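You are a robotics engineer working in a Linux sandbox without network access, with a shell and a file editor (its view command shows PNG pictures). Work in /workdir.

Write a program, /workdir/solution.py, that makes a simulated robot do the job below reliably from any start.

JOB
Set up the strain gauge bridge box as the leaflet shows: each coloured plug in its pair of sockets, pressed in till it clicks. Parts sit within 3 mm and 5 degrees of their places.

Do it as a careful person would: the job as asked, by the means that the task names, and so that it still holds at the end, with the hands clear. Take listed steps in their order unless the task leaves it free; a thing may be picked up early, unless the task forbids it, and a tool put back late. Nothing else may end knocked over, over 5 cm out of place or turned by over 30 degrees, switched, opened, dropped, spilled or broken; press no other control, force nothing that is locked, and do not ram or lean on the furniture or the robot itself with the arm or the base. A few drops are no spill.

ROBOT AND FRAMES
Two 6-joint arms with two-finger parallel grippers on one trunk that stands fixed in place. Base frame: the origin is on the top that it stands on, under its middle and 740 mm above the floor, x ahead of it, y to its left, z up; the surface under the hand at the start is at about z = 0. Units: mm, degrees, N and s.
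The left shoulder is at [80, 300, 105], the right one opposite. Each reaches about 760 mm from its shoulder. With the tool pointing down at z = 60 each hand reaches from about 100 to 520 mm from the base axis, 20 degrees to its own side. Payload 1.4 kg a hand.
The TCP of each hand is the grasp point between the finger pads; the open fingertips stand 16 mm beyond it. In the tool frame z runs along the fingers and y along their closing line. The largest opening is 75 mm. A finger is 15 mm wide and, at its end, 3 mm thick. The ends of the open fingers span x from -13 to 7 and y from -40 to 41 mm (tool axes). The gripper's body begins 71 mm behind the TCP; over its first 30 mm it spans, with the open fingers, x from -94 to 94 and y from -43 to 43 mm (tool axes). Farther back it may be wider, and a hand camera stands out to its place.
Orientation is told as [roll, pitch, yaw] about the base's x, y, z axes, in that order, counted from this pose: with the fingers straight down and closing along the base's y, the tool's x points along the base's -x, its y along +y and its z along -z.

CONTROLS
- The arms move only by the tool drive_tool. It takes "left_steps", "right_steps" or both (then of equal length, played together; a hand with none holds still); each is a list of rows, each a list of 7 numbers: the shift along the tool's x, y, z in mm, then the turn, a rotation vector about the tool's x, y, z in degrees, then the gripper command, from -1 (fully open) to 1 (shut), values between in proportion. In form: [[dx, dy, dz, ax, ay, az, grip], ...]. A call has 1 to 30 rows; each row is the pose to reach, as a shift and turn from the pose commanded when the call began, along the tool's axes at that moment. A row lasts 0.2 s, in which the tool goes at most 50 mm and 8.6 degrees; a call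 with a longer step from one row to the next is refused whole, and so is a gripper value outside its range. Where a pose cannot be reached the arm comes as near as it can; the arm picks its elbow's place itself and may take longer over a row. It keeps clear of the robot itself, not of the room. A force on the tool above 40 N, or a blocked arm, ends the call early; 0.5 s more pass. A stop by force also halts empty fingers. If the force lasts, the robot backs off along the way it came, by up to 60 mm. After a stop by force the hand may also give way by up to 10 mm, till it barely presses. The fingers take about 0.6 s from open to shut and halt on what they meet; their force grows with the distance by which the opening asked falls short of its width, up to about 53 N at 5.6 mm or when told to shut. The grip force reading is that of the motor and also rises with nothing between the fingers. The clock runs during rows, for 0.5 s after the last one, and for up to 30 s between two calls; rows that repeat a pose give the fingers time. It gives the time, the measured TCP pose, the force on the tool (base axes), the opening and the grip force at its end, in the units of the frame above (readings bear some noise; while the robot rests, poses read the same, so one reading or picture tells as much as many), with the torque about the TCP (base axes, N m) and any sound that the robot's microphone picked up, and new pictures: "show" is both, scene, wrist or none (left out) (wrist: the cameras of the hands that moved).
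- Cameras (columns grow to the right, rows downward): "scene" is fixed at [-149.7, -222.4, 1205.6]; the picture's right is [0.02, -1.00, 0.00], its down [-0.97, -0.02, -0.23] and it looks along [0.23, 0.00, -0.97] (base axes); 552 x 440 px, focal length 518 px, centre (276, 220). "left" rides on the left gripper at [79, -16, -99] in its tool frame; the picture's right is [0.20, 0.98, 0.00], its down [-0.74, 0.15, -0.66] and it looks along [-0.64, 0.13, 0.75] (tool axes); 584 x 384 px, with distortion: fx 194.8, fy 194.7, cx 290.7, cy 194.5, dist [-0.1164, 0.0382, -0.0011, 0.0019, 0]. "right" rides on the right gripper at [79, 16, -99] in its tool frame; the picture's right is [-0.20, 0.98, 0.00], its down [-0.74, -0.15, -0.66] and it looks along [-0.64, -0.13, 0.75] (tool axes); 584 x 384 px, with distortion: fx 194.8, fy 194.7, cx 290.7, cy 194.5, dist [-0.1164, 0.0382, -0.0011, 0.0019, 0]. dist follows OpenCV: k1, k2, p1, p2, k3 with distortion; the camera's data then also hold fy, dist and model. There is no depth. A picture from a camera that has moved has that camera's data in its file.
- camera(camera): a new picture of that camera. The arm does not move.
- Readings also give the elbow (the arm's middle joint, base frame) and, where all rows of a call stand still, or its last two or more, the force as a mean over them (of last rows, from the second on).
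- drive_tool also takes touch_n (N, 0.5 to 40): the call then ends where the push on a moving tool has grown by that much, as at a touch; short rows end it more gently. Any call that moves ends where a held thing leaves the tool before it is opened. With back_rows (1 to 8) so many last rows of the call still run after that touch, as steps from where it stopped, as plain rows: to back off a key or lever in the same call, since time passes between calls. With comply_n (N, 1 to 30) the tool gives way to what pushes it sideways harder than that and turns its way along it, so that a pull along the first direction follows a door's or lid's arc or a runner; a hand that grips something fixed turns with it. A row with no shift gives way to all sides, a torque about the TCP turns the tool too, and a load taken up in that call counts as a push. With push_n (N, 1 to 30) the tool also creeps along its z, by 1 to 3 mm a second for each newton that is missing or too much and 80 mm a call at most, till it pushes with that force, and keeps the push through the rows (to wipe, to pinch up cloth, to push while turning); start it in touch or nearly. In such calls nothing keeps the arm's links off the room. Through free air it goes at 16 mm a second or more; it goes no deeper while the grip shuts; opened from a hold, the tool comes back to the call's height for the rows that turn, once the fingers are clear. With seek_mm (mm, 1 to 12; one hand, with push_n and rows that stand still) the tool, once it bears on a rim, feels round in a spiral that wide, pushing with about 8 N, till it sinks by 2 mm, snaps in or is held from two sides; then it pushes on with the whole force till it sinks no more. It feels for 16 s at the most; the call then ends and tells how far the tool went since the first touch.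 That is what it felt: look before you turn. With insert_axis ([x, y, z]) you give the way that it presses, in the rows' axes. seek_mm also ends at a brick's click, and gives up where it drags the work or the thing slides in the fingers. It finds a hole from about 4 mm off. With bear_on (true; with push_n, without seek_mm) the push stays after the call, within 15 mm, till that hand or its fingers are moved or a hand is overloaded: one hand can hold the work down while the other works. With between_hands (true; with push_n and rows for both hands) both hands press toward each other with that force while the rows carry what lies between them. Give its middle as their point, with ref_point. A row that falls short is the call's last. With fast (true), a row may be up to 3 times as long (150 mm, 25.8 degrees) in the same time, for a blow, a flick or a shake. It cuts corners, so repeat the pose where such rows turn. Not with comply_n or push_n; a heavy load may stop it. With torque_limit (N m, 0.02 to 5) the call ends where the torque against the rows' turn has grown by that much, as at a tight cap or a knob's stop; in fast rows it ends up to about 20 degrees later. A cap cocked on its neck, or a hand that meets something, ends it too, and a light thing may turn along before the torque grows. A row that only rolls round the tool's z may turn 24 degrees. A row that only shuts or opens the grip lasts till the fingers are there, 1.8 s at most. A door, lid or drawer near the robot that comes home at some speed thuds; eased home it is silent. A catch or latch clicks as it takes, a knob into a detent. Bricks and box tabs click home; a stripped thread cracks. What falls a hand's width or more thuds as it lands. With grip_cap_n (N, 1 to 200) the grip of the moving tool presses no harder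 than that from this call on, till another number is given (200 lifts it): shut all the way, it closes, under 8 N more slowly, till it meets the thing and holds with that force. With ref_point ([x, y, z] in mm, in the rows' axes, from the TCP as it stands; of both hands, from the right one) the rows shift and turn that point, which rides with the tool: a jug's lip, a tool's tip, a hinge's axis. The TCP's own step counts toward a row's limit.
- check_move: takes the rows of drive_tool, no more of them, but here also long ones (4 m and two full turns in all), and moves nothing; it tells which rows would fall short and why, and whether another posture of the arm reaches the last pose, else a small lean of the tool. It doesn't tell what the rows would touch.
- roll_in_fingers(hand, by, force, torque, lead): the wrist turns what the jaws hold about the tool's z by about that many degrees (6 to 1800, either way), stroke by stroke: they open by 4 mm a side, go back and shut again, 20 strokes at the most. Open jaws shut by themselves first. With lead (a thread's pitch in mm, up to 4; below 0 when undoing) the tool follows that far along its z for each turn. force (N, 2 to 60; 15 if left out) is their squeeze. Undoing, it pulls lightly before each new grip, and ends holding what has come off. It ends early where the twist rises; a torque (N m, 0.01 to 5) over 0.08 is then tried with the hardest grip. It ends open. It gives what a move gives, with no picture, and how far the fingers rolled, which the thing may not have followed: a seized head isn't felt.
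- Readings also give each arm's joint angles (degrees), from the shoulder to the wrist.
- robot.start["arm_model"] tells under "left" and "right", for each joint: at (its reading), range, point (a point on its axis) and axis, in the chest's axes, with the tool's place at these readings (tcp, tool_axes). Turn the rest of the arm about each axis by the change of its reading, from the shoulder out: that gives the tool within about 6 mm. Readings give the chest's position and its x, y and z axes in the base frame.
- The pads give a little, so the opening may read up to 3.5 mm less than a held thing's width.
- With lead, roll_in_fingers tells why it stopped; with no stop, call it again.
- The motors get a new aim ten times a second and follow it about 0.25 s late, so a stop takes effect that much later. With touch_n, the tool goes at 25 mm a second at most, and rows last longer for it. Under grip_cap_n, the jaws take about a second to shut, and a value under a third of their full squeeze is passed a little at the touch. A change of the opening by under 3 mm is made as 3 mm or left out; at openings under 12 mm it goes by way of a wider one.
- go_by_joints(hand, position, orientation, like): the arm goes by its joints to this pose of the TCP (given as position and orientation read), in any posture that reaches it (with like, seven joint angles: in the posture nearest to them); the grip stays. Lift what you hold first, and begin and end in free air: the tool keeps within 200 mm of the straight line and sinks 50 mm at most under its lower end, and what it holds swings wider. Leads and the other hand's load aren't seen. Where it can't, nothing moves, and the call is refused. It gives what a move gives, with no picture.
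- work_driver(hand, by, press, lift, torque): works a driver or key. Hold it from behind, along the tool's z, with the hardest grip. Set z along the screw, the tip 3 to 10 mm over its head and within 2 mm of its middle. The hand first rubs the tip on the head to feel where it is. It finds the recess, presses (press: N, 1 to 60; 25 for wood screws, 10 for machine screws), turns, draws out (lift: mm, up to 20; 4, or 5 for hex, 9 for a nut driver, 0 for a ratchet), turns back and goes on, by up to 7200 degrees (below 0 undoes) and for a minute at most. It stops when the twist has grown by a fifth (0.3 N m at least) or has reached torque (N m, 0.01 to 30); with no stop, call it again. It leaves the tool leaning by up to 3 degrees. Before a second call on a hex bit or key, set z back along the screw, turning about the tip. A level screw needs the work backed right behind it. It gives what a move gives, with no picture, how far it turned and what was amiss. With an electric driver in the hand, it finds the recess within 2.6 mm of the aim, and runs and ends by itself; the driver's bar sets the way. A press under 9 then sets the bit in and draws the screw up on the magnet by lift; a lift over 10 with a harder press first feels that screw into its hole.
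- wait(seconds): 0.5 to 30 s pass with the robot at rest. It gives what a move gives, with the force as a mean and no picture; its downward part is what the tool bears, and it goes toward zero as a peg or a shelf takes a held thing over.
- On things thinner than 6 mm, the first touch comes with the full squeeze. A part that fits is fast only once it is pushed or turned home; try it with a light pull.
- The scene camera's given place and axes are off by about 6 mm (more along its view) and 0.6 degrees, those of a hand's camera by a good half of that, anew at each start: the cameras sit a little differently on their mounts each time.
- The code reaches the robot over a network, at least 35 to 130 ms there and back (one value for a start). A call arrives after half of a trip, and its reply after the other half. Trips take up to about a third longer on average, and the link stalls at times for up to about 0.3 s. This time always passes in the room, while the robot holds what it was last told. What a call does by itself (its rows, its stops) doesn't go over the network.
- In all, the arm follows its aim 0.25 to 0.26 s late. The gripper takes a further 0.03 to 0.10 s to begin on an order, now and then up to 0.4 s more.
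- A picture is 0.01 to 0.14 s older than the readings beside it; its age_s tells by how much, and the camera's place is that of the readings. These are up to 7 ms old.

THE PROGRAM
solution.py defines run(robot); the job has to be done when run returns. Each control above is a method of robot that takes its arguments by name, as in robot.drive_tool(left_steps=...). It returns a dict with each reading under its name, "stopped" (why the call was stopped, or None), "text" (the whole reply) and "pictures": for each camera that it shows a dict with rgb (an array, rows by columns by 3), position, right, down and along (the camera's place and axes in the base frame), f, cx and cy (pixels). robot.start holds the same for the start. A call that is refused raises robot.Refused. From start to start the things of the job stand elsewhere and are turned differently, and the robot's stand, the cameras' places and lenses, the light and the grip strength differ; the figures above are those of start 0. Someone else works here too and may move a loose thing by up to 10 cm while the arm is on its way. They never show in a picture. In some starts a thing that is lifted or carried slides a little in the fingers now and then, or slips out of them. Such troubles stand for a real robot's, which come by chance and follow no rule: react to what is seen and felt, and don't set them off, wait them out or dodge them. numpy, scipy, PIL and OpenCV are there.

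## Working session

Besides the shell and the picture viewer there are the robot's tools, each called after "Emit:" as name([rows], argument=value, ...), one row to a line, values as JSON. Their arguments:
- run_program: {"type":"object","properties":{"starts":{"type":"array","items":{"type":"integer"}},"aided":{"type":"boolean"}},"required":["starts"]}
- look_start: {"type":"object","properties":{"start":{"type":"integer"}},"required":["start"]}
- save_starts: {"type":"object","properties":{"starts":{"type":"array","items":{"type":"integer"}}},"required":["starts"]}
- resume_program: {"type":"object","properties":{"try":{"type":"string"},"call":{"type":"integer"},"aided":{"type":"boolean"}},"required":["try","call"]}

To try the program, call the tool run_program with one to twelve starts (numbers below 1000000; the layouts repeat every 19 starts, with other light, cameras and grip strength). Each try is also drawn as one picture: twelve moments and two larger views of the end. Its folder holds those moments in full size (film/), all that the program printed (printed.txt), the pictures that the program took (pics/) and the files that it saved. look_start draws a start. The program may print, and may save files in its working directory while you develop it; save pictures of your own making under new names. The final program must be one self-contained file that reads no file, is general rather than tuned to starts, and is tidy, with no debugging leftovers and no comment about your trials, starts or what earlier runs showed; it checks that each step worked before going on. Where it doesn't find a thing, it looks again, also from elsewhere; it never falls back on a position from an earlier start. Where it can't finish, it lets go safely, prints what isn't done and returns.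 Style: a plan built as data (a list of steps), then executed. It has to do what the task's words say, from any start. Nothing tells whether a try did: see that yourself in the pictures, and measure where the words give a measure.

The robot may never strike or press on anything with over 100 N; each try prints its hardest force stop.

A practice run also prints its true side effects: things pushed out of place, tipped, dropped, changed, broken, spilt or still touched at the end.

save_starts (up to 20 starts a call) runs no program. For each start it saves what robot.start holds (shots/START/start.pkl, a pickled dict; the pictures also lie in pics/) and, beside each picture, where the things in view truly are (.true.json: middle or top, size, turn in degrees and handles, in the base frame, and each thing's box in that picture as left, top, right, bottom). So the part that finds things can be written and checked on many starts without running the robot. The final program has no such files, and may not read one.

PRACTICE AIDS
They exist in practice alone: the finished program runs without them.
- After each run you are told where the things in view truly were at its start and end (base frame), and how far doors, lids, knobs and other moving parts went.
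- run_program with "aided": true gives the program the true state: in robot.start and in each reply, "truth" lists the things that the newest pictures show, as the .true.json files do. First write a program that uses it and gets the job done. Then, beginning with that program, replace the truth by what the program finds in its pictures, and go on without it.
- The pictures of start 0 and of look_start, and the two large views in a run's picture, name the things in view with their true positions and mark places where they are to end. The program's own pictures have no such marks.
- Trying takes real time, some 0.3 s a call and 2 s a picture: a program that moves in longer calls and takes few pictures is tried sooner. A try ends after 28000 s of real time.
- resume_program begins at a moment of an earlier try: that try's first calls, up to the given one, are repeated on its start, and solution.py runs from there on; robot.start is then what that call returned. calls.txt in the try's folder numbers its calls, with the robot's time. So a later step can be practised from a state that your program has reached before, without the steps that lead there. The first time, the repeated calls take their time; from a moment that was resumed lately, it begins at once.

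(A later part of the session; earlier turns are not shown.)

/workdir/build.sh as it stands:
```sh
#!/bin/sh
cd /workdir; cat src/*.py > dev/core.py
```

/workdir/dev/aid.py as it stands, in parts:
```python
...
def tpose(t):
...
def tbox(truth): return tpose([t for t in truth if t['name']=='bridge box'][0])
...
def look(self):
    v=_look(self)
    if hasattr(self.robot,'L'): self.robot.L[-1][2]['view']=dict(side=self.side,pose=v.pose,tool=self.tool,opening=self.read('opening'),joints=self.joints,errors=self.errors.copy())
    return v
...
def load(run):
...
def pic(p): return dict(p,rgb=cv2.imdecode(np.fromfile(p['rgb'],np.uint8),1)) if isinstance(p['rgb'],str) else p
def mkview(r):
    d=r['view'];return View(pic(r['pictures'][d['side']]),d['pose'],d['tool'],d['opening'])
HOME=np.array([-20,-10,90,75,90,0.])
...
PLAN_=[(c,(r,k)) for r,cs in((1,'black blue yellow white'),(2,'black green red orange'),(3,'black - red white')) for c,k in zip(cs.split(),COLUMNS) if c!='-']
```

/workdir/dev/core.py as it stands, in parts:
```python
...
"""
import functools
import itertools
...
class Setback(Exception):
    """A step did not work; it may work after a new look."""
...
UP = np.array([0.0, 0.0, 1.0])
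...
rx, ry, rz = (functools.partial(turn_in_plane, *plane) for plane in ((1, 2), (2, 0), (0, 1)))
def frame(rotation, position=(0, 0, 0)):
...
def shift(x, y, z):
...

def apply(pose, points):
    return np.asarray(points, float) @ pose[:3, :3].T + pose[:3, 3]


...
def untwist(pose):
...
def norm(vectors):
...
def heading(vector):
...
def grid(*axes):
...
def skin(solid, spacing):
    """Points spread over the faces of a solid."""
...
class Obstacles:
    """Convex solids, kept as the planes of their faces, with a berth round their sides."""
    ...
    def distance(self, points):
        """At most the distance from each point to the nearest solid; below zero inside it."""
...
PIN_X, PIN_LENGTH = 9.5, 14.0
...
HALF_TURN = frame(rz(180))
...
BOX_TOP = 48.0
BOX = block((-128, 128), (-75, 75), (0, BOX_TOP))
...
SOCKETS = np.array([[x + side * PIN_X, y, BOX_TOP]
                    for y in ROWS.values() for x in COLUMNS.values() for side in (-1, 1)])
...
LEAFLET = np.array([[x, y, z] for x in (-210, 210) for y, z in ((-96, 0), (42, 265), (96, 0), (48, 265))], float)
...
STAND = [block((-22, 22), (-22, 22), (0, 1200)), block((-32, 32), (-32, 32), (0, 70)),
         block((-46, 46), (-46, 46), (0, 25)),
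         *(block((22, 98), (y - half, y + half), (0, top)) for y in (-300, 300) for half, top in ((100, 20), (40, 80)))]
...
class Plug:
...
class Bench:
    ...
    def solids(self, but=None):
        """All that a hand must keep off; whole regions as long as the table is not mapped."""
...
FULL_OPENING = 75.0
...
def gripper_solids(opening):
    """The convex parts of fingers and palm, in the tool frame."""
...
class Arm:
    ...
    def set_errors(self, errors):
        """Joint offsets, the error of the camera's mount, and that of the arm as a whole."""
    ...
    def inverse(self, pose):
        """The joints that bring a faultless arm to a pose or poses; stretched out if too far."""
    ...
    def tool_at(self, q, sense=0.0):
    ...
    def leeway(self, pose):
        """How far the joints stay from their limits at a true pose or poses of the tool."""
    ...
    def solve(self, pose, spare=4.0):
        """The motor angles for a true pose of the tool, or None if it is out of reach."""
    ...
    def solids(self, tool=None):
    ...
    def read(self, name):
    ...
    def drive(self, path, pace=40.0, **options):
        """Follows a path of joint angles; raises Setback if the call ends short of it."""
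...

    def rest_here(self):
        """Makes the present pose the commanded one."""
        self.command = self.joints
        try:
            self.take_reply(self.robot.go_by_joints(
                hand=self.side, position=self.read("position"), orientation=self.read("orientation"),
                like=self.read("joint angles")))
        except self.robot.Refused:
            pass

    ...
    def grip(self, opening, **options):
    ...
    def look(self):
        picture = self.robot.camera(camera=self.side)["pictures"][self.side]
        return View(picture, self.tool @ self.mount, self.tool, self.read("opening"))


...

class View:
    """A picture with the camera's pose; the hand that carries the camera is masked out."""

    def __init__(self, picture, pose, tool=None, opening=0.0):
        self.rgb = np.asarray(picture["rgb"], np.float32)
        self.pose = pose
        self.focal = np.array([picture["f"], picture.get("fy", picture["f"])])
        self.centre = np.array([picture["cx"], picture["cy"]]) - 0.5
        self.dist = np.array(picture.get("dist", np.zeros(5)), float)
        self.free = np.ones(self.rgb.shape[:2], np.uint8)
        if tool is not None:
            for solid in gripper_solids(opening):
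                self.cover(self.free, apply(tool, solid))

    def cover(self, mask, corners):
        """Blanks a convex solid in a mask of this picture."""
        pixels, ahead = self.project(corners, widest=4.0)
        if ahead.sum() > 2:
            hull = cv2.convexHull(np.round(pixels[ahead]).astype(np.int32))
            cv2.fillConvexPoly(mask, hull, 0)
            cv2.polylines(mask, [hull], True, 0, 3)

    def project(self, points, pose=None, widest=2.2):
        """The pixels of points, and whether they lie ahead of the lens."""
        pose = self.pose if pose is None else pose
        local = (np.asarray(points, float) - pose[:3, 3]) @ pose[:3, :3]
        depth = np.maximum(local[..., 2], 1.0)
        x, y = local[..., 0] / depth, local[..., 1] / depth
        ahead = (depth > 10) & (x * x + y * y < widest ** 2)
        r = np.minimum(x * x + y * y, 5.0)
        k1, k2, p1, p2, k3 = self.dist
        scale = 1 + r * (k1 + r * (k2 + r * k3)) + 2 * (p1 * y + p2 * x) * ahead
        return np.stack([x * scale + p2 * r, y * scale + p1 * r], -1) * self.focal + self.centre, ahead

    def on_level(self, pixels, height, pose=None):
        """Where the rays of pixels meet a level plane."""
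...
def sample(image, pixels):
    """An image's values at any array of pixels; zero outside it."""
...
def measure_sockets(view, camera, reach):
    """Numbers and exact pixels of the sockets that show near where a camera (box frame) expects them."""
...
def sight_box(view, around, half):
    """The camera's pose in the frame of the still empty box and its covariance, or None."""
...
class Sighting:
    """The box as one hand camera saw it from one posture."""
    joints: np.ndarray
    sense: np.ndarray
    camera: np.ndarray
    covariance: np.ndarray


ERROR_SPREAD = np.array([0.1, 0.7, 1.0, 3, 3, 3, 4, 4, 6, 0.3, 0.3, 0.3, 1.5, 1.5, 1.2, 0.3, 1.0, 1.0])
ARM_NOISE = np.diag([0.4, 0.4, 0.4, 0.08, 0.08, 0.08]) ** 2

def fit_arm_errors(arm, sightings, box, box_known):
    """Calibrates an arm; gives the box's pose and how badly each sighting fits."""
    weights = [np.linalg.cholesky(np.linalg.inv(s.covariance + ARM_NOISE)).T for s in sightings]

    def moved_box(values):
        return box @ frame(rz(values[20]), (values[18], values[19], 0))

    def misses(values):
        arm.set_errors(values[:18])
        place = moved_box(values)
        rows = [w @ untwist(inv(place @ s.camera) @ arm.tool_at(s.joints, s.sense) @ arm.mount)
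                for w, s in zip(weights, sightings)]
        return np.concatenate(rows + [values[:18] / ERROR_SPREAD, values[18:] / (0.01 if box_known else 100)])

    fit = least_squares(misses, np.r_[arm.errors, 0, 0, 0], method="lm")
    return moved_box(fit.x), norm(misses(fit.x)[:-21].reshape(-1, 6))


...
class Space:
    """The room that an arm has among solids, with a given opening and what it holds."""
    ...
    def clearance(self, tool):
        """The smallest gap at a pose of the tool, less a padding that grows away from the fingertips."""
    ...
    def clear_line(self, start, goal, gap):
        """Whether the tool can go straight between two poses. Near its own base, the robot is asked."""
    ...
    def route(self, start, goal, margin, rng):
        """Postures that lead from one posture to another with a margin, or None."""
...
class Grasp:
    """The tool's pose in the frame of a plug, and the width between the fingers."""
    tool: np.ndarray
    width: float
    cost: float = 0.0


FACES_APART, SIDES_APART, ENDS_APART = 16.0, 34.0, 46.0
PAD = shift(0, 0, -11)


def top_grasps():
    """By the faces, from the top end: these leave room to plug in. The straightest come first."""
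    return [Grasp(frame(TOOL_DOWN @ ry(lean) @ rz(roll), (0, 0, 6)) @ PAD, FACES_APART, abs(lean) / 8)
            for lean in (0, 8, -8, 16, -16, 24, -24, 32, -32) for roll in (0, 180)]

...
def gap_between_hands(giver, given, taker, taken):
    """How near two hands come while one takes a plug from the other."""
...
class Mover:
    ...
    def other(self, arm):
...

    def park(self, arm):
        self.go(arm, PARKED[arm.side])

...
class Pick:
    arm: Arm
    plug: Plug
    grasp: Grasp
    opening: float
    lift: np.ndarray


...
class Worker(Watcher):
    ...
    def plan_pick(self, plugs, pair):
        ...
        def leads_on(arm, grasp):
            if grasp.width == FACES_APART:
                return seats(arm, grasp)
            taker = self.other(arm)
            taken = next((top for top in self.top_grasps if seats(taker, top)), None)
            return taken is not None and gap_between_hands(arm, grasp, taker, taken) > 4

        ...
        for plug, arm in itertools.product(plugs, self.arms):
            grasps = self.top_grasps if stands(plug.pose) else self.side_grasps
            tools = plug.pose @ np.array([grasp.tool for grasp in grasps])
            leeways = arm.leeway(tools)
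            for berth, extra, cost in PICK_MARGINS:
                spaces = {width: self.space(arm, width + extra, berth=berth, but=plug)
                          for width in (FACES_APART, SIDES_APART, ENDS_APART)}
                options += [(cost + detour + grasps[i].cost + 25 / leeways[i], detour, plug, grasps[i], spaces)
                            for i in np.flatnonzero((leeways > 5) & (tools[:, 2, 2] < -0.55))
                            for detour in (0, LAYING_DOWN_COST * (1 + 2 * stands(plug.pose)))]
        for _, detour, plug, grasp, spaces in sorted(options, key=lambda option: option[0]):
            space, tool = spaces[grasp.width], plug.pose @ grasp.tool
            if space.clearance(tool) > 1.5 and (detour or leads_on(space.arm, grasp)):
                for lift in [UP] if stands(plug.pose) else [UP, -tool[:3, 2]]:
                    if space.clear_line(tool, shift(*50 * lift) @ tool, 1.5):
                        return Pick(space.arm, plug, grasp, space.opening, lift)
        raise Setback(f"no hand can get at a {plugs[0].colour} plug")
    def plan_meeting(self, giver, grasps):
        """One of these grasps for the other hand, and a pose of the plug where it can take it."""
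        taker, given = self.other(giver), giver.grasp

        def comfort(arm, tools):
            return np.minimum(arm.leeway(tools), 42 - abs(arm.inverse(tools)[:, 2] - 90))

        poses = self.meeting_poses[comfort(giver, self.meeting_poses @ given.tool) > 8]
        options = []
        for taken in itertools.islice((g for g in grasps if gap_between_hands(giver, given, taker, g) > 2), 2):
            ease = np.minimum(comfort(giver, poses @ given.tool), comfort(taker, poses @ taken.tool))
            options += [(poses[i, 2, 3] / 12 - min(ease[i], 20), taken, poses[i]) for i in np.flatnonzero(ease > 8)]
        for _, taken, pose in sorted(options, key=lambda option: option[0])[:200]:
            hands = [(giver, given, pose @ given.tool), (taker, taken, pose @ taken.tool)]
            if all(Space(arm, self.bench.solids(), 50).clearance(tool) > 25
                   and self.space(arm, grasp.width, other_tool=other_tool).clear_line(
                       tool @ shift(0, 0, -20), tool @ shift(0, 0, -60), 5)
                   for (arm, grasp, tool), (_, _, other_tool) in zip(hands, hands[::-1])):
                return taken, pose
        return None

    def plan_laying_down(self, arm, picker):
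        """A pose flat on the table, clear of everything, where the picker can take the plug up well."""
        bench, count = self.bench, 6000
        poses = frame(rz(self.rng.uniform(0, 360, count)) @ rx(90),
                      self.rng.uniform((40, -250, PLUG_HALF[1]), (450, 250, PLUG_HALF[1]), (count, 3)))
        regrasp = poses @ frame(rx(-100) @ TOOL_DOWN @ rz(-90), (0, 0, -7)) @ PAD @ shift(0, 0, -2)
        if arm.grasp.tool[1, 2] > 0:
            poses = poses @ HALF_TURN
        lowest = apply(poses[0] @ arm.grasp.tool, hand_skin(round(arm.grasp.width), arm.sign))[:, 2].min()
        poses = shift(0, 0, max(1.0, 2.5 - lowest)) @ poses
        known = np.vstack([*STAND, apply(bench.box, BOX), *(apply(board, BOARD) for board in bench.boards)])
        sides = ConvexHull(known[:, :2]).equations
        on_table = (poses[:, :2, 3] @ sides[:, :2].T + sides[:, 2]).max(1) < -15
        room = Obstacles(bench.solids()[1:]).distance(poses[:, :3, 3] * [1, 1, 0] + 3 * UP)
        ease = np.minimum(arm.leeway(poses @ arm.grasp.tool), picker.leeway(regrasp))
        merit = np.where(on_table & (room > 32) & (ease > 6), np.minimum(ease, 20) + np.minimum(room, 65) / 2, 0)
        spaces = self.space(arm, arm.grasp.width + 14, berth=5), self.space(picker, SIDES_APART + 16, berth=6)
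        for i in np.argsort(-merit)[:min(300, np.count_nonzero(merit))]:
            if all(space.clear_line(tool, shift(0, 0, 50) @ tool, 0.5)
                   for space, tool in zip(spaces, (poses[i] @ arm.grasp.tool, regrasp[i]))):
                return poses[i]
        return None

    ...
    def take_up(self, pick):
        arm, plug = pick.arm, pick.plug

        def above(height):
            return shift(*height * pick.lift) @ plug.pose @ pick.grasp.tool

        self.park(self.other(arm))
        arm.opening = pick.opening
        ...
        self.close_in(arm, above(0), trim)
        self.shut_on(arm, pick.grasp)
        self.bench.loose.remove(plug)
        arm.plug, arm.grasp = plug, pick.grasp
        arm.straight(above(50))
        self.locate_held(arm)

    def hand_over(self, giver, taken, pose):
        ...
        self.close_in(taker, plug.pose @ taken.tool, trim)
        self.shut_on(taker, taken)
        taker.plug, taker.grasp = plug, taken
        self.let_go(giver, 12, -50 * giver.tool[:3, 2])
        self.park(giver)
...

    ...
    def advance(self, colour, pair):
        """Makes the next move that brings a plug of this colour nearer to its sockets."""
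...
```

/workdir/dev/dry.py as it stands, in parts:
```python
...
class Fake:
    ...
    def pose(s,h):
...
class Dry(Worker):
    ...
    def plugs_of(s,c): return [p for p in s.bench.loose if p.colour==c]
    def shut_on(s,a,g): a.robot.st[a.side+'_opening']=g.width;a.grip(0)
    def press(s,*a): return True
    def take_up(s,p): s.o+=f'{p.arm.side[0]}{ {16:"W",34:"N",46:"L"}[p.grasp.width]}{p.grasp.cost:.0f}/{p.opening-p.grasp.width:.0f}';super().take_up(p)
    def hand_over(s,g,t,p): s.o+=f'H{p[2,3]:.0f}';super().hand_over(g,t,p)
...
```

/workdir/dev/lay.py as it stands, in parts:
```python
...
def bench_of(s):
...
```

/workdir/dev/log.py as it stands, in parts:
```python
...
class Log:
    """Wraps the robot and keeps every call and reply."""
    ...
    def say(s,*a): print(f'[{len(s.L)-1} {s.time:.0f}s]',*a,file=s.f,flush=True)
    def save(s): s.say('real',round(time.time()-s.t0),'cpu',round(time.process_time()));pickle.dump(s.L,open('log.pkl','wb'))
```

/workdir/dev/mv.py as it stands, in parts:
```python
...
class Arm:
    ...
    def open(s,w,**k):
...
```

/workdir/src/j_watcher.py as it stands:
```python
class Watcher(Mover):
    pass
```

View /workdir/v/m.png

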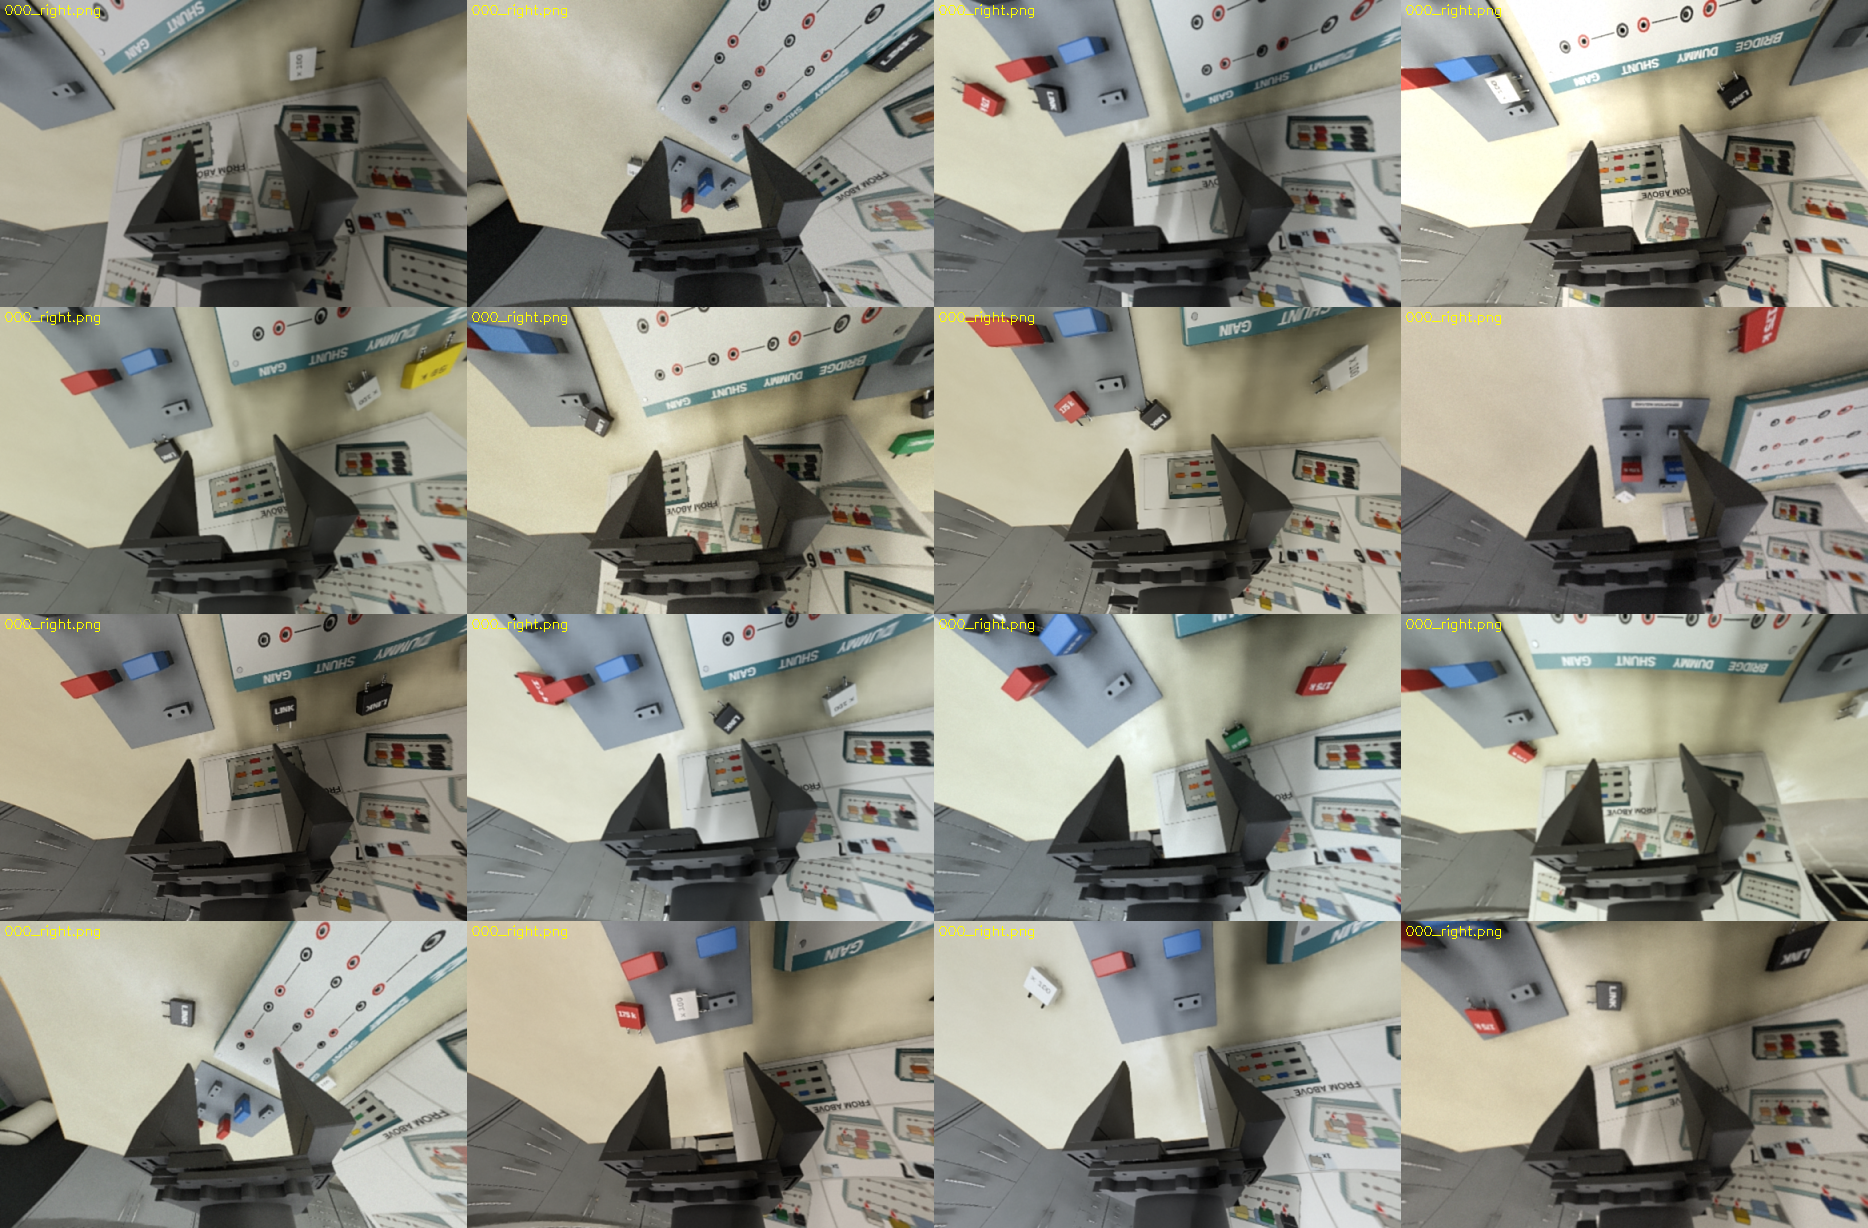

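```bash
cd /workdir && python3 - <<'E'
import re
def sub(f,a,b,n=1):
    s=open(f).read();assert a in s,(f,a);open(f,'w').write(s.replace(a,b,n))
open('dev/ed.py','w').write('''def sub(f,a,b,n=1):
    import glob
    f=glob.glob('/workdir/src/'+f+'*')[0] if '/' not in f else f
    s=open(f).read();assert a in s,(f,a);open(f,'w').write(s.replace(a,b,n))
def cut(f,a,b,new):
    """replace from a up to (not including) b; b None = to the end"""
    import glob
    f=glob.glob('/workdir/src/'+f+'*')[0] if '/' not in f else f
    s=open(f).read();i=s.index(a);j=len(s) if b is None else s.index(b,i+1);open(f,'w').write(s[:i]+new+s[j:])
''')
import sys;sys.path.insert(0,'dev')
from ed import *
sub('k_',"""            if all(Space(arm, self.bench.solids(), 50).clearance(tool) > 25
""","""            if all(Space(arm, self.bench.solids(), 50).clear_line(tool, tool @ shift(0, 0, -60), 27)
""")
cut('k_',"        lowest = apply(","        known = np","""        spaces = self.space(arm, arm.grasp.width + 14, berth=5), self.space(picker, SIDES_APART + 16, berth=6)
        lowest = (apply(poses[0] @ arm.grasp.tool, spaces[0].hand)[:, 2] - spaces[0].padding).min()
        poses = shift(0, 0, max(1.0, 2 - lowest)) @ poses
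""")
sub('k_',"""        spaces = self.space(arm, arm.grasp.width + 14, berth=5), self.space(picker, SIDES_APART + 16, berth=6)
        for i in np""","        for i in np")
sub('a_',"import functools","import copy\nimport functools")
cut('d_',"class View","    def project",'''class View:
    """A picture with the camera's pose and a mask of where it shows what is looked for."""

    def __init__(self, picture, pose):
        self.rgb = np.asarray(picture["rgb"], np.float32)
        self.pose = pose
        self.focal = np.array([picture["f"], picture.get("fy", picture["f"])])
        self.centre = np.array([picture["cx"], picture["cy"]]) - 0.5
        self.dist = np.array(picture.get("dist", np.zeros(5)), float)
        self.free = np.ones(self.rgb.shape[:2], np.uint8)
        self.maps = {}

    def without(self, solids):
        """The same view with convex solids masked out."""
        view = copy.copy(self)
        view.free = self.free.copy()
        for solid in solids:
            pixels, ahead = self.project(skin(solid, 30), widest=4.0)
            if ahead.sum() > 2:
                hull = cv2.convexHull(np.round(pixels[ahead]).astype(np.int32))
                cv2.fillConvexPoly(view.free, hull, 0)
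                cv2.polylines(view.free, [hull], True, 0, 3)
        return view

''')
cut('c_',"        return View(picture",None,'''        gripper = [apply(self.tool, solid) for solid in gripper_solids(self.read("opening"))]
        return View(picture, self.tool @ self.mount).without(gripper)


''')
sub('e_','''    joints: np.ndarray
''','''    arm: Arm
    joints: np.ndarray
''')
cut('e_',"def fit_arm_errors",None,'''def fit_arm_errors(arms, sightings, box):
    """Calibrates both arms; gives the box's pose, how badly each sighting fits and how unlikely the errors are."""
    weights = [np.linalg.cholesky(np.linalg.inv(s.covariance + ARM_NOISE)).T for s in sightings]

    def misses(values):
        place, errors = box @ slide(values[:3]), values[3:].reshape(len(arms), -1)
        for arm, own in zip(arms, errors):
            arm.set_errors(own.copy())
        rows = [w @ untwist(inv(place @ s.camera) @ s.arm.tool_at(s.joints, s.sense) @ s.arm.mount)
                for w, s in zip(weights, sightings)]
        return np.concatenate([*rows, *(errors / ERROR_SPREAD)])

    fit = least_squares(misses, np.zeros(3 + len(arms) * len(ERROR_SPREAD)), method="lm", xtol=1e-4, ftol=1e-4)
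    seen, assumed = np.split(misses(fit.x), [6 * len(sightings)])
    return box @ slide(fit.x[:3]), norm(seen.reshape(-1, 6)), norm(assumed)


''')
sub('a_','''def apply(pose''','''def slide(move):
    """The pose or poses made of a shift along x and y and a turn about z."""
    move = np.asarray(move, float)
    return frame(rz(move[..., 2]), move * [1, 1, 0])


def levelled(pose):
    """The pose set down flat on the table."""
    return slide([pose[0, 3], pose[1, 3], heading(pose[:, 0])])


def apply(pose''')
open('src/j_watcher.py','w').write('''# ---------------------------------------------------------------- looking about

SIGHTINGS_PER_ARM = 9
PLACES_TO_SEEK_BOX = [(250, -170), (250, 20), (250, -380), (250, 200), (400, -150), (400, 150), (250, 380)]


def resolution(cameras, points):
    """Pixels to the mm that hand cameras would give of level ground at points, beside the fingers."""
    rays = points - cameras[:, None, :3, 3]
    x, y, z = np.moveaxis(rays @ cameras[:, :3, :3], -1, 0)
    shown = (abs(x) < 1.25 * z) & (-0.92 * z < y) & (y < np.minimum(abs(x) - 0.15 * z, 0.3 * z))
    return shown * 195 * np.sqrt(abs(rays[..., 2]) / norm(rays) ** 3)


class Surveyor(Mover):
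    """Takes the hand cameras to good viewpoints, and calibrates the arms."""

    def look(self, arm):
        """A hand camera's view of the table."""
        return arm.look().without(STAND + arm.solids()[:2] + self.other(arm).solids())

    def viewpoints(self, arm, count=20000):
        """Random poses of a hand camera, in postures where the model of the arm holds well."""
        bearing, slant, roll = self.rng.uniform((0, 115, 0), (360, 180, 360), (count, 3)).T
        cameras = frame(rz(bearing) @ ry(slant) @ rz(roll),
                        arm.foot + self.rng.uniform((0, -480, 160), (480, 480, 380), (count, 3)))
        tools = cameras @ inv(arm.mount)
        joints = arm.inverse(tools)
        return cameras[(arm.leeway(tools) > 7) & (joints[:, 2] > 55) & (abs(joints[:, 4] - 90) < 55)]

    def look_from(self, arm, cameras, merits):
        """The view from the best of these camera poses that the arm can get to."""
        self.park(self.other(arm))
        space = self.space(arm, FULL_OPENING, arm.grasp)
        for camera in cameras[np.argsort(-merits)]:
            tool = camera @ inv(arm.mount)
            if space.clearance(tool) > 30 and (way := self.way(arm, arm.solve(tool))):
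                arm.opening = 0 if arm.plug else 15
                arm.follow(way)
                return self.look(arm)
        raise Setback(f"the {arm.side} camera cannot get a view")

    def draw_back(self):
        """Lifts both hands away from the table."""
        for arm in self.arms:
            arm.rest_here()
            arm.drive([arm.command - [0, 18, 0, 0, 0, 0]])
            self.park(arm)

    def find_box(self):
        for x, y in PLACES_TO_SEEK_BOX * 2:
            arm = min(self.arms, key=lambda arm: abs(arm.foot[1] - y))
            cameras = self.viewpoints(arm)
            area = grid(range(x - 120, x + 121, 40), range(y - 200, y + 201, 40), [BOX_TOP])
            view = self.look_from(arm, cameras, np.minimum(resolution(cameras, area), 0.65).sum(1))
            sight = sight_box(view, shift(x, y, 0), (300, 400))
            if sight:
                self.bench.box = levelled(view.pose @ inv(sight[0]))
                return
        raise Setback("the bridge box is not to be seen")

    def sight_box_anew(self, arm, visited):
        """Sights the box from a posture as unlike the visited ones as can be."""
        bench, cameras = self.bench, self.viewpoints(arm)
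        fineness = np.sort(resolution(cameras, apply(bench.box, SOCKETS)))[:, 3]
        cameras = cameras[fineness >= min(0.58, 0.9 * fineness.max())]
        joints = arm.inverse(cameras @ inv(arm.mount))
        view = self.look_from(arm, cameras, norm((joints[:, None] - visited) * [1, 1, 1, 1, 1, 0.6]).min(1))
        visited.append(arm.joints)
        sight = sight_box(view, bench.box, (260, 210))
        if sight is None:
            return []
        bench.box = levelled(view.pose @ inv(sight[0]))
        return [Sighting(arm, arm.joints, arm.travel_sense, *sight)]

    def calibrate(self):
        """Fits the arms' errors to sightings of the box, renewing them till they all agree."""
        sightings, visited = [], {arm: [arm.joints] for arm in self.arms}
        for _ in range(90):
            wanting = [arm for arm in self.arms if sum(s.arm is arm for s in sightings) < SIGHTINGS_PER_ARM]
            if wanting:
                sightings += self.sight_box_anew(wanting[0], visited[wanting[0]])
                continue
            box, misfits, surprise = fit_arm_errors(self.arms, sightings, self.bench.box)
            if misfits.max() < 6 and surprise < 11:
                self.bench.box = box
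                return
            del sightings[misfits.argmax()], sightings[0]
            for arm in self.arms:
                arm.set_errors(0 * ERROR_SPREAD)
        raise Setback("the arms could not be calibrated")


class Watcher(Surveyor):
    def tour(self, arm, places, wanted, count):
        views = []
        cameras = self.viewpoints(arm, 6000)
        fineness = np.clip(resolution(cameras, places) - 0.35, 0, 0.45) / 0.6
        for _ in range(count):
            view = self.look_from(arm, cameras, fineness @ wanted)
            pixels, ahead = view.project(places)
            shown = ahead & (sample(view.without([apply(self.bench.box, BOX)]).free, pixels) > 0)
            wanted *= 1 - (0.3 + 0.7 * shown) * np.clip(resolution(view.pose[None], places)[0] - 0.35, 0, 0.45) / 0.6
            views.append(view)
        return views


''')
cut('i_',"    def go(","    def park",'''    def way(self, arm, posture):
        """A free way to a posture, or None."""
        opening = arm.grasp.width if arm.plug else max(arm.opening, arm.read("opening"))
        space = self.space(arm, opening, arm.grasp, other_tool=self.other(arm).tool)
        return space.route(arm.command, posture, 22, self.rng) or space.route(arm.command, posture, 10, self.rng)

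    def go(self, arm, posture):
        if abs(arm.command - posture).max() > 0.1:
            way = self.way(arm, posture)
            if way is None:
                raise Setback(f"the {arm.side} arm has no free way")
            arm.follow(way)

''')
sub('c_','''    def rest_here''','''    def follow(self, way):
        """Goes from posture to posture, slowing at each so as not to cut the corner."""
        self.drive([q for stop in way for q in (stop, stop)])

    def rest_here''')
sub('dev/aid.py',"return View(pic(r['pictures'][d['side']]),d['pose'],d['tool'],d['opening'])","return View(pic(r['pictures'][d['side']]),d['pose']).without([apply(d['tool'],s) for s in gripper_solids(d['opening'])])")
cut('dev/aid.py',"HOME=","BB=","")
E
./build.sh && python3 dev/dry.py 2 10 11; python3 - <<'E'
import sys;sys.path.insert(0,'/workdir/dev')
from lay import *
for s in range(19):
    b=bench_of(s);f=lambda p:np.r_[p[:2,3],heading(p[:,0])].round()
    print(s,f(b.box),*[f(inv(b.box)@x) for x in sorted(b.boards,key=lambda x:-x[1,3])+[b.leaflet]])
L=load('012_start14');print([ (k,v) for k,v in L[5][2].items() if k not in('pictures','truth','text')][:30]);print(L[0][2]['truth'][3])
E
```

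```text
2 417s cpu9  bla:lN0/16H154 blu:rW0/16 yel:lN2/16_lN0/16H154 whi:lN1/16H137 bla:lW1/16 gre:lN0/16H154 red:rW0/16 ora:rW2/16 bla:rN3/9H162 red:rN0/16H184 whi:rL9/16_lN0/16H154
10 422s cpu9  bla:lN1/16H218 blu:rW0/16 yel:lN2/16_lN0/16H154 whi:lN2/16H137 bla:lW0/16 gre:rN6/16H129 red:rW0/16 ora:rW2/16 bla:rN1/9_lN0/16H154 red:rN0/16H120 whi:rN3/12H183
11 425s cpu6  bla:rN0/16H159 blu:rW0/16 yel:lN1/16_lN0/16H154 whi:lN2/16H137 bla:rW0/16 gre:lN0/16H154 red:rW0/16 ora:rW1/16 bla:lN1/16H128 red:rN1/16_lN0/16H154 whi:rN0/16_lN0/16H154
0 [ 228. -300.  -80.] [-231.   73.  -10.] [252. -12. -10.] [ 39. 277.  -9.]
1 [ 361. -203.  -53.] [-243.   14.    8.] [242.  83.   8.] [-40. 302.  13.]
2 [ 313. -156.  -83.] [-245.   27.   -7.] [242. -33.  -7.] [ 54. 225.  -6.]
3 [ 285. -255.  -90.] [-246.   29.    1.] [245.  25.   0.] [-26. 285.  -1.]
4 [ 285. -155.  -90.] [-243.   25.   -5.] [245.  25.   0.] [ 39. 298.   5.]
5 [ 299. -240.  -86.] [-229.   27.   -4.] [256. -39. -13.] [ 61. 255.   4.]
6 [ 248. -145.  -88.] [-229.   48.   -6.] [255.  33.  -4.] [ 21. 333.  -4.]
7 [ 297. -241.  -87.] [-230.   25.   -3.] [256.  11. -12.] [ 45. 275.  -3.]
8 [ 285. -155.  -90.] [-248.   22.   -4.] [245.  25.   0.] [  3. 271.   1.]
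9 [ 285. -155.  -90.] [-245.   25.    0.] [245.  25.   0.] [ -9. 278.  -2.]
10 [ 246. -136.  -90.] [-226.   64.    0.] [260.  57.  19.] [-11. 332.   6.]
11 [ 270. -248. -100.] [-241.   -2.   10.] [241.  83.  10.] [-17. 318.   6.]
12 [ 382. -191.  -45.] [-245.   25.    0.] [245.  25.   0.] [  1. 291.   6.]
13 [276. -71. -90.] [-261.   34.    0.] [229.  34.   0.] [ -2. 313.   0.]
14 [ 294. -208.  -94.] [-253.   12.    4.] [238.  18.   2.] [  3. 285.  -2.]
15 [ 258. -176.  -88.] [-264.   61.   -2.] [224.  35.  -2.] [  1. 313.   2.]
16 [258. -44. -83.] [-226.   80.   -7.] [260.  20.  -7.] [ 47. 288.  -7.]
17 [ 206. -228.  -92.] [-272.   45.   11.] [220.  62.   2.] [-65. 323.   8.]
18 [ 292. -272.  -88.] [-261.   27.   -2.] [229.  10.   0.] [-20. 265.  -8.]
[('stopped', None), ('taken', ''), ('real', 0.7920007705688477), ('tag', ''), ('view', {'side': 'right', 'pose': array([[  -0.18,    0.57,    0.8 ,  155.64],
       [   0.98,    0.05,    0.18, -235.36],
       [   0.06,    0.82,   -0.57,  265.69],
       [   0.  ,    0.  ,    0.  ,    1.  ]]), 'tool': array([[  -0.9 ,   -0.37,    0.23,  255.34],
       [  -0.35,    0.93,    0.1 , -212.76],
       [  -0.25,    0.  ,   -0.97,  188.24],
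       [   0.  ,    0.  ,    0.  ,    1.  ]]), 'opening': 74.9, 'joints': array([ 24.04, -14.68, 101.38,  77.9 ,  90.47,   2.45]), 'errors': array([0., 0., 0., 0., 0., 0., 0., 0., 0., 0., 0., 0., 0., 0., 0., 0., 0., 0.])})]
{'name': 'yellow shunt plug', 'centre': [145.0, -169.0, 8.0], 'size': [34.0, 16.0, 46.0], 'yaw': -41.0, 'tilt': 90, 'foot_top_z': [0.0, 16.0]}
```

```bash
cd /workdir && python3 - <<'E'
import sys;sys.path.insert(0,'dev')
from ed import *
sub('h_','''    cost: float = 0.0

''','''    cost: float = 0.0

    def squeezed(self):
        """The grasp once the fingers have squared the plug up and drawn it to their middle."""
        pad = self.tool @ inv(PAD)
        across = np.round(0.7 * pad[:3, 1])
        turn = cv2.Rodrigues(np.cross(pad[:3, 1], across))[0]
        middle = pad[:3, 3] - across * (across @ (pad[:3, 3] + PIN_LENGTH / 2 * UP))
        return Grasp(frame(turn @ pad[:3, :3], middle) @ PAD, self.width)

''')
sub('k_',"gap_between_hands(arm, grasp, taker, taken) > 4","gap_between_hands(arm, grasp.squeezed(), taker, taken) > 4")
cut('k_',"    def shut_on","    def take_up",'''    def shut_on(self, arm, plug, width):
        """Shuts the fingers and checks that they hold the plug."""
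        wide = arm.opening
        arm.grip(0)
        if abs(arm.read("opening") - width) > 4:
            arm.grip(wide)
            raise Setback(f"the {arm.side} hand missed the plug")
        arm.plug, arm.grasp = plug, Grasp(inv(plug.pose) @ arm.tool, width).squeezed()

''')
sub('k_','''        self.shut_on(arm, pick.grasp)
        self.bench.loose.remove(plug)
        arm.plug, arm.grasp = plug, pick.grasp
''','''        self.shut_on(arm, plug, pick.grasp.width)
        self.bench.loose.remove(plug)
''')
sub('k_','''        self.shut_on(taker, taken)
        taker.plug, taker.grasp = plug, taken
''','''        self.shut_on(taker, plug, taken.width)
''')
sub('dev/dry.py',"def shut_on(s,a,g): a.robot.st[a.side+'_opening']=g.width;a.grip(0)","def shut_on(s,a,p,w): a.robot.st[a.side+'_opening']=w;super().shut_on(a,p,w)")
sub('dev/aid.py',"errors=self.errors.copy())","errors=self.errors.copy(),held=self.plug and (self.plug.colour,self.grasp.tool,self.grasp.width))")
E
./build.sh
cat > dev/t1.py <<'E'
from aid import *
import traceback
class Traced:
    """mixin that logs what the worker does"""
    @property
    def r(s): return s.arms[0].robot
    def note(s,**k):
        s.r.L[-1][2].setdefault('note',{}).update(k,box=s.bench.box,tools={a.side:(a.tool,a.read('opening')) for a in s.arms},plugged={p:x.colour for p,x in s.bench.plugged.items()})
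    def look(s,a): v=super().look(a);s.note();return v
    def take_up(s,p):
        s.r.tag='pick';s.r.say('pick',p.plug.colour,p.arm.side,p.grasp.width,round(p.grasp.cost,1),p.opening,p.plug.pose[:3,3]);super().take_up(p);s.r.say(' opening',p.arm.read('opening'))
    def hand_over(s,g,t,p): s.r.tag='hand';s.r.say('hand',g.side,p[:3,3],t.cost);super().hand_over(g,t,p);s.r.say(' opening',s.other(g).read('opening'))
    def lay_down(s,a,p): s.r.tag='lay';s.r.say('lay',a.side,p[:3,3]);super().lay_down(a,p)
    def plug_in(s,a,o,p): s.r.tag='plug';s.r.say('plug',a.side,p,untwist(o)[3:],untwist(a.grasp.tool)[:3]);super().plug_in(a,o,p)
    def press(s,a,seated,*k):
        c=super().press(a,seated,*k);s.r.say(' press',k[1],c,s.bench.box[:3,:3].T@(a.tool-seated)[:3,3]);return c
class Aided(Traced,Worker):
    T={}
    def see(s):
        tr=s.r.truth
        return [(t['name'],s.W@tpose(t)) for t in tr]
    def survey(s):
        b=s.bench;s.r.tag='survey';places=grid(range(0,700,30),range(-750,750,30),[0]);w=np.exp(-(norm(places-b.box[:3,3])/450)**2)
        w*=Obstacles([apply(b.box,BOX),apply(b.box,LEAFLET+[0,300,0])]).distance(places+UP)>0
        n0=len(s.r.L)
        for a,c in zip(s.arms,(6,3)): s.tour(a,places,w,c)
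        T={}
        for x in s.r.L[n0:]:
            if x[0]=='camera':
                for t in x[2].get('truth',[]):T[t['name'],tuple(t['centre'])]=t
        s.W=b.box@inv(tbox(list(T.values())[::-1]));b.boards=[];b.loose=[];s.r.say('W',untwist(inv(tbox(T.values()))@b.box))
        for t in T.values():
            n=t['name'];p=s.W@tpose(t)
            if n=='leaflet':b.leaflet=p
            elif n.endswith('board'):b.boards.append(p)
            elif n.endswith('plug') and p[2,3]<55:b.loose.append(Plug(n.split()[0],p))
        s.r.say('survey',len(b.loose),len(b.boards))
    def locate_resting(s,plug,views):
        c=[p@h for n,p in s.see() if n.startswith(plug.colour) for h in(np.eye(4),HALF_TURN)]
        if not c: s.r.say('  not in truth');return
        p=min(c,key=lambda p:norm(untwist(inv(p)@plug.pose)));d=norm(untwist(inv(p)@plug.pose));plug.pose=p;s.note(plug=(plug.colour,p))
        if d>12: raise Setback('moved')
    def locate_held(s,a): t=s.r.tag;s.r.tag='held';s.look(a);s.r.tag=t
    def locate_offered(s,g,t): s.look(t);s.note(plug=(g.plug.colour,g.plug.pose));s.look(g)
    def track_box(s,v):
        cam=inv(s.bench.box)@v.pose;n,px=measure_sockets(v,cam,7)
        d=(v.on_level(px,BOX_TOP,cam)-SOCKETS[n]) if len(n) else np.zeros((1,3));s.r.say(' box',len(n),np.median(d,0),d.std(0))
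        s.bench.box=s.bench.box@shift(*np.median(d,0))
    def plugs_of(s,c): return [p for p in s.bench.loose if p.colour==c]
def run(robot):
    r=Log(robot);w=Aided(r);f=core.fit_arm_errors
    def g(*a): x=f(*a);r.say('fit',x[1],x[2]);return x
    core.fit_arm_errors=g
    try:
        w.draw_back();r.tag='find';w.find_box();r.tag='cal';w.calibrate()
        for a in w.arms:r.say(a.side,a.errors)
        w.survey();bad=0
        for c,pair in PLAN_:
            while pair not in w.bench.plugged:
                try:w.advance(c,pair)
                except Setback as e:
                    r.say('SETBACK',e);bad+=1
                    if bad>3 or any(a.plug for a in w.arms):raise
                    w.survey()
        for a in w.arms:w.park(a)
    except Exception: r.say(traceback.format_exc())
    r.save()
E
cat > solution.py <<'E'
import sys;sys.path.insert(0,'/workdir/dev')
from t1 import run
E
python3 dev/dry.py 3
```

```text
3 428s cpu11  bla:rN0/16H159 blu:rW0/16 yel:lN1/16H148 whi:lN0/16H154 bla:rW0/16 gre:rN1/16H162 red:rW0/16 ora:rW1/16 bla:rN2/16H126 red:rN7/9_lN0/16H154 whi:rL9/16_lN0/16H154
```

Emit:
run_program(starts=[3,14], aided=true)

```text
start 3: the program ran to its end; ended at 71 s after 35 calls; force stops 0; side effects: none; picture: runs/016_start3/film.png
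truly, at the start (base frame, mm): bridge box middle [285.0, -255.0, 24.0], turned -90.0 degrees; black link plug middle [317.0, -45.0, 31.0], turned -89.0 degrees; blue dummy plug middle [312.0, -464.0, 31.0], turned -90.0 degrees; yellow shunt plug middle [149.0, -109.0, 8.0], turned -16.0 degrees; white gain plug middle [86.0, -140.0, 8.0], turned -93.0 degrees; black link plug middle [158.0, -486.0, 8.0], turned -165.0 degrees; green dummy plug middle [124.0, -3.0, 8.0], turned 88.0 degrees; red shunt plug middle [172.0, -321.0, 8.0], turned 6.0 degrees; orange gain plug middle [315.0, 27.0, 31.0], turned -89.0 degrees; black link plug middle [409.0, -164.0, 8.0], turned 122.0 degrees; red shunt plug middle [312.0, -536.0, 31.0], turned -90.0 degrees; white gain plug middle [341.0, -455.0, 14.0], turned -4.0 degrees; leaflet middle [570.0, -229.0, 133.0], turned -91.0 degrees; resistor board middle [310.0, -500.0, 11.0], turned -90.0 degrees; plug board middle [314.0, -9.0, 11.0], turned -89.0 degrees
truly, at the end (base frame, mm): bridge box middle [285.0, -255.0, 24.0], turned -90.0 degrees; black link plug middle [317.0, -45.0, 31.0], turned -89.0 degrees; blue dummy plug middle [312.0, -464.0, 31.0], turned -90.0 degrees; yellow shunt plug middle [149.0, -109.0, 8.0], turned -16.0 degrees; white gain plug middle [86.0, -140.0, 8.0], turned -93.0 degrees; black link plug middle [158.0, -486.0, 8.0], turned -165.0 degrees; green dummy plug middle [124.0, -3.0, 8.0], turned 88.0 degrees; red shunt plug middle [172.0, -321.0, 8.0], turned 6.0 degrees; black link plug middle [409.0, -164.0, 8.0], turned 122.0 degrees; red shunt plug middle [312.0, -536.0, 31.0], turned -90.0 degrees; white gain plug middle [341.0, -455.0, 14.0], turned -4.0 degrees; resistor board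 middle [310.0, -500.0, 11.0], turned -90.0 degrees; leaflet middle [570.0, -229.0, 133.0], turned -91.0 degrees; plug board middle [314.0, -9.0, 11.0], turned -89.0 degrees

start 14: the program ran to its end; ended at 75 s after 40 calls; force stops 0; side effects: none; picture: runs/016_start14/film.png
truly, at the start (base frame, mm): bridge box middle [294.0, -208.0, 24.0], turned -94.0 degrees; black link plug middle [326.0, 8.0, 31.0], turned -90.0 degrees; blue dummy plug middle [299.0, -411.0, 31.0], turned -92.0 degrees; yellow shunt plug middle [145.0, -169.0, 8.0], turned -41.0 degrees; white gain plug middle [424.0, -52.0, 8.0], turned 70.0 degrees; black link plug middle [384.0, -388.0, 14.0], turned 68.0 degrees; green dummy plug middle [144.0, -19.0, 8.0], turned 44.0 degrees; red shunt plug middle [409.0, -479.0, 13.0], turned 121.0 degrees; orange gain plug middle [326.0, 80.0, 31.0], turned -90.0 degrees; black link plug middle [258.0, 196.0, 8.0], turned 45.0 degrees; red shunt plug middle [296.0, -483.0, 31.0], turned -92.0 degrees; white gain plug middle [338.0, -619.0, 8.0], turned -121.0 degrees; leaflet middle [578.0, -231.0, 133.0], turned -96.0 degrees; resistor board middle [295.0, -447.0, 11.0], turned -92.0 degrees; plug board middle [324.0, 44.0, 11.0], turned -90.0 degrees
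truly, at the end (base frame, mm): bridge box middle [294.0, -208.0, 24.0], turned -94.0 degrees; black link plug middle [326.0, 8.0, 31.0], turned -90.0 degrees; blue dummy plug middle [299.0, -411.0, 31.0], turned -92.0 degrees; yellow shunt plug middle [145.0, -169.0, 8.0], turned -41.0 degrees; white gain plug middle [424.0, -52.0, 8.0], turned 70.0 degrees; black link plug middle [384.0, -388.0, 14.0], turned 68.0 degrees; green dummy plug middle [144.0, -19.0, 8.0], turned 44.0 degrees; red shunt plug middle [409.0, -479.0, 13.0], turned 121.0 degrees; orange gain plug middle [326.0, 80.0, 31.0], turned -90.0 degrees; black link plug middle [258.0, 196.0, 8.0], turned 45.0 degrees; red shunt plug middle [296.0, -483.0, 31.0], turned -92.0 degrees; white gain plug middle [338.0, -619.0, 8.0], turned -121.0 degrees; plug board middle [324.0, 44.0, 11.0], turned -90.0 degrees; resistor board middle [295.0, -447.0, 11.0], turned -92.0 degrees; leaflet middle [578.0, -231.0, 133.0], turned -96.0 degrees
```

```bash
cd /workdir && tail -n 12 runs/016*/trace.txt; grep -n "def rest_here" -A12 src/c_arm.py | head -3; head -5 runs/016_start3/calls.txt
```

```text
==> runs/016_start14/trace.txt <==
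    w.draw_back();r.tag='find';w.find_box();r.tag='cal';w.calibrate()
                                                        ~~~~~~~~~~~^^
  File "/workdir/dev/core.py", line 891, in calibrate
    sightings += self.sight_box_anew(wanting[0], visited[wanting[0]])
                 ~~~~~~~~~~~~~~~~~~~^^^^^^^^^^^^^^^^^^^^^^^^^^^^^^^^^
  File "/workdir/dev/core.py", line 877, in sight_box_anew
    view = self.look_from(arm, cameras, norm((joints[:, None] - visited) * [1, 1, 1, 1, 1, 0.6]).min(1))
  File "/workdir/dev/core.py", line 850, in look_from
    raise Setback(f"the {arm.side} camera cannot get a view")
core.Setback: the left camera cannot get a view

[40 75s] real 73 cpu 3

==> runs/016_start3/trace.txt <==
    w.draw_back();r.tag='find';w.find_box();r.tag='cal';w.calibrate()
                                                        ~~~~~~~~~~~^^
  File "/workdir/dev/core.py", line 891, in calibrate
    sightings += self.sight_box_anew(wanting[0], visited[wanting[0]])
                 ~~~~~~~~~~~~~~~~~~~^^^^^^^^^^^^^^^^^^^^^^^^^^^^^^^^^
  File "/workdir/dev/core.py", line 877, in sight_box_anew
    view = self.look_from(arm, cameras, norm((joints[:, None] - visited) * [1, 1, 1, 1, 1, 0.6]).min(1))
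  File "/workdir/dev/core.py", line 850, in look_from
    raise Setback(f"the {arm.side} camera cannot get a view")
core.Setback: the left camera cannot get a view

[35 71s] real 67 cpu 3
202:    def rest_here(self):
203-        """Makes the present pose the commanded one."""
204-        self.command = self.joints
1 0.9 s go_by_joints
2 2.2 s drive_tool
3 4.3 s drive_tool
4 5.1 s go_by_joints
5 6.4 s drive_tool
```

```bash
cd /workdir && cat > /tmp/t.py <<'E'
import sys;sys.argv=sys.argv[:1]
exec(open('/workdir/dev/dry.py').read())
for n in (0,1,3,11,14,16,18):
    r=Fake(n);w=Dry(r);B=bench_of(n);w.bench.box=B.box
    for a in w.arms:
        t=time.time();c=w.viewpoints(a,60000);f=np.sort(resolution(c,apply(B.box,SOCKETS)))[:,3];t=time.time()-t
        sp=w.space(a,75);o=np.argsort(-f)[:400];cl=np.array([sp.clearance(c[i]@inv(a.mount)) for i in o])
        print(n,a.side,len(c),round(t,2),f[o][[0,10,50,399]],(cl>30).sum(),f[o][cl>30][:60:10],(cl>15).sum(),f[o][cl>15][:60:10])
E
python3 /tmp/t.py
```

```text
0 right 6484 0.09 [0.96 0.74 0.61 0.  ] 133 [0.77 0.64 0.58 0.56 0.51 0.46] 171 [0.85 0.65 0.62 0.57 0.53 0.5 ]
0 left 6695 0.08 [0.58 0.5  0.41 0.  ] 122 [0.51 0.41 0.37 0.33 0.31 0.29] 159 [0.52 0.44 0.4  0.37 0.35 0.32]
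1 right 6507 0.08 [0.85 0.73 0.62 0.23] 221 [0.76 0.65 0.63 0.6  0.58 0.56] 268 [0.76 0.69 0.64 0.62 0.6  0.58]
1 left 6694 0.08 [0.73 0.56 0.44 0.16] 149 [0.58 0.47 0.42 0.39 0.37 0.35] 188 [0.62 0.51 0.44 0.41 0.38 0.37]
3 right 6519 0.08 [0.87 0.71 0.58 0.  ] 170 [0.72 0.62 0.59 0.57 0.55 0.52] 202 [0.73 0.62 0.6  0.57 0.55 0.54]
3 left 6696 0.08 [0.68 0.57 0.45 0.  ] 159 [0.58 0.48 0.42 0.38 0.37 0.34] 193 [0.58 0.5  0.46 0.41 0.38 0.37]
11 right 6506 0.07 [0.91 0.73 0.59 0.  ] 163 [0.75 0.62 0.59 0.57 0.53 0.51] 199 [0.75 0.65 0.6  0.58 0.56 0.53]
11 left 6703 0.07 [0.66 0.58 0.47 0.  ] 154 [0.59 0.48 0.42 0.4  0.36 0.34] 189 [0.59 0.51 0.47 0.42 0.39 0.37]
14 right 6507 0.07 [0.89 0.72 0.61 0.  ] 178 [0.82 0.65 0.61 0.58 0.57 0.55] 218 [0.82 0.66 0.62 0.59 0.58 0.56]
14 left 6698 0.07 [0.83 0.6  0.46 0.  ] 168 [0.6  0.51 0.44 0.43 0.41 0.39] 204 [0.62 0.53 0.47 0.44 0.43 0.41]
16 right 6521 0.07 [0.85 0.73 0.63 0.19] 169 [0.74 0.65 0.61 0.58 0.55 0.54] 218 [0.82 0.65 0.62 0.6  0.58 0.55]
16 left 6689 0.07 [0.93 0.77 0.63 0.21] 142 [0.68 0.58 0.55 0.53 0.51 0.49] 179 [0.76 0.59 0.57 0.55 0.53 0.51]
18 right 6520 0.07 [0.79 0.72 0.58 0.  ] 170 [0.71 0.61 0.58 0.56 0.55 0.53] 205 [0.74 0.63 0.59 0.57 0.55 0.53]
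18 left 6671 0.07 [0.63 0.54 0.43 0.  ] 157 [0.55 0.46 0.41 0.37 0.35 0.32] 195 [0.57 0.48 0.43 0.4  0.37 0.35]
```

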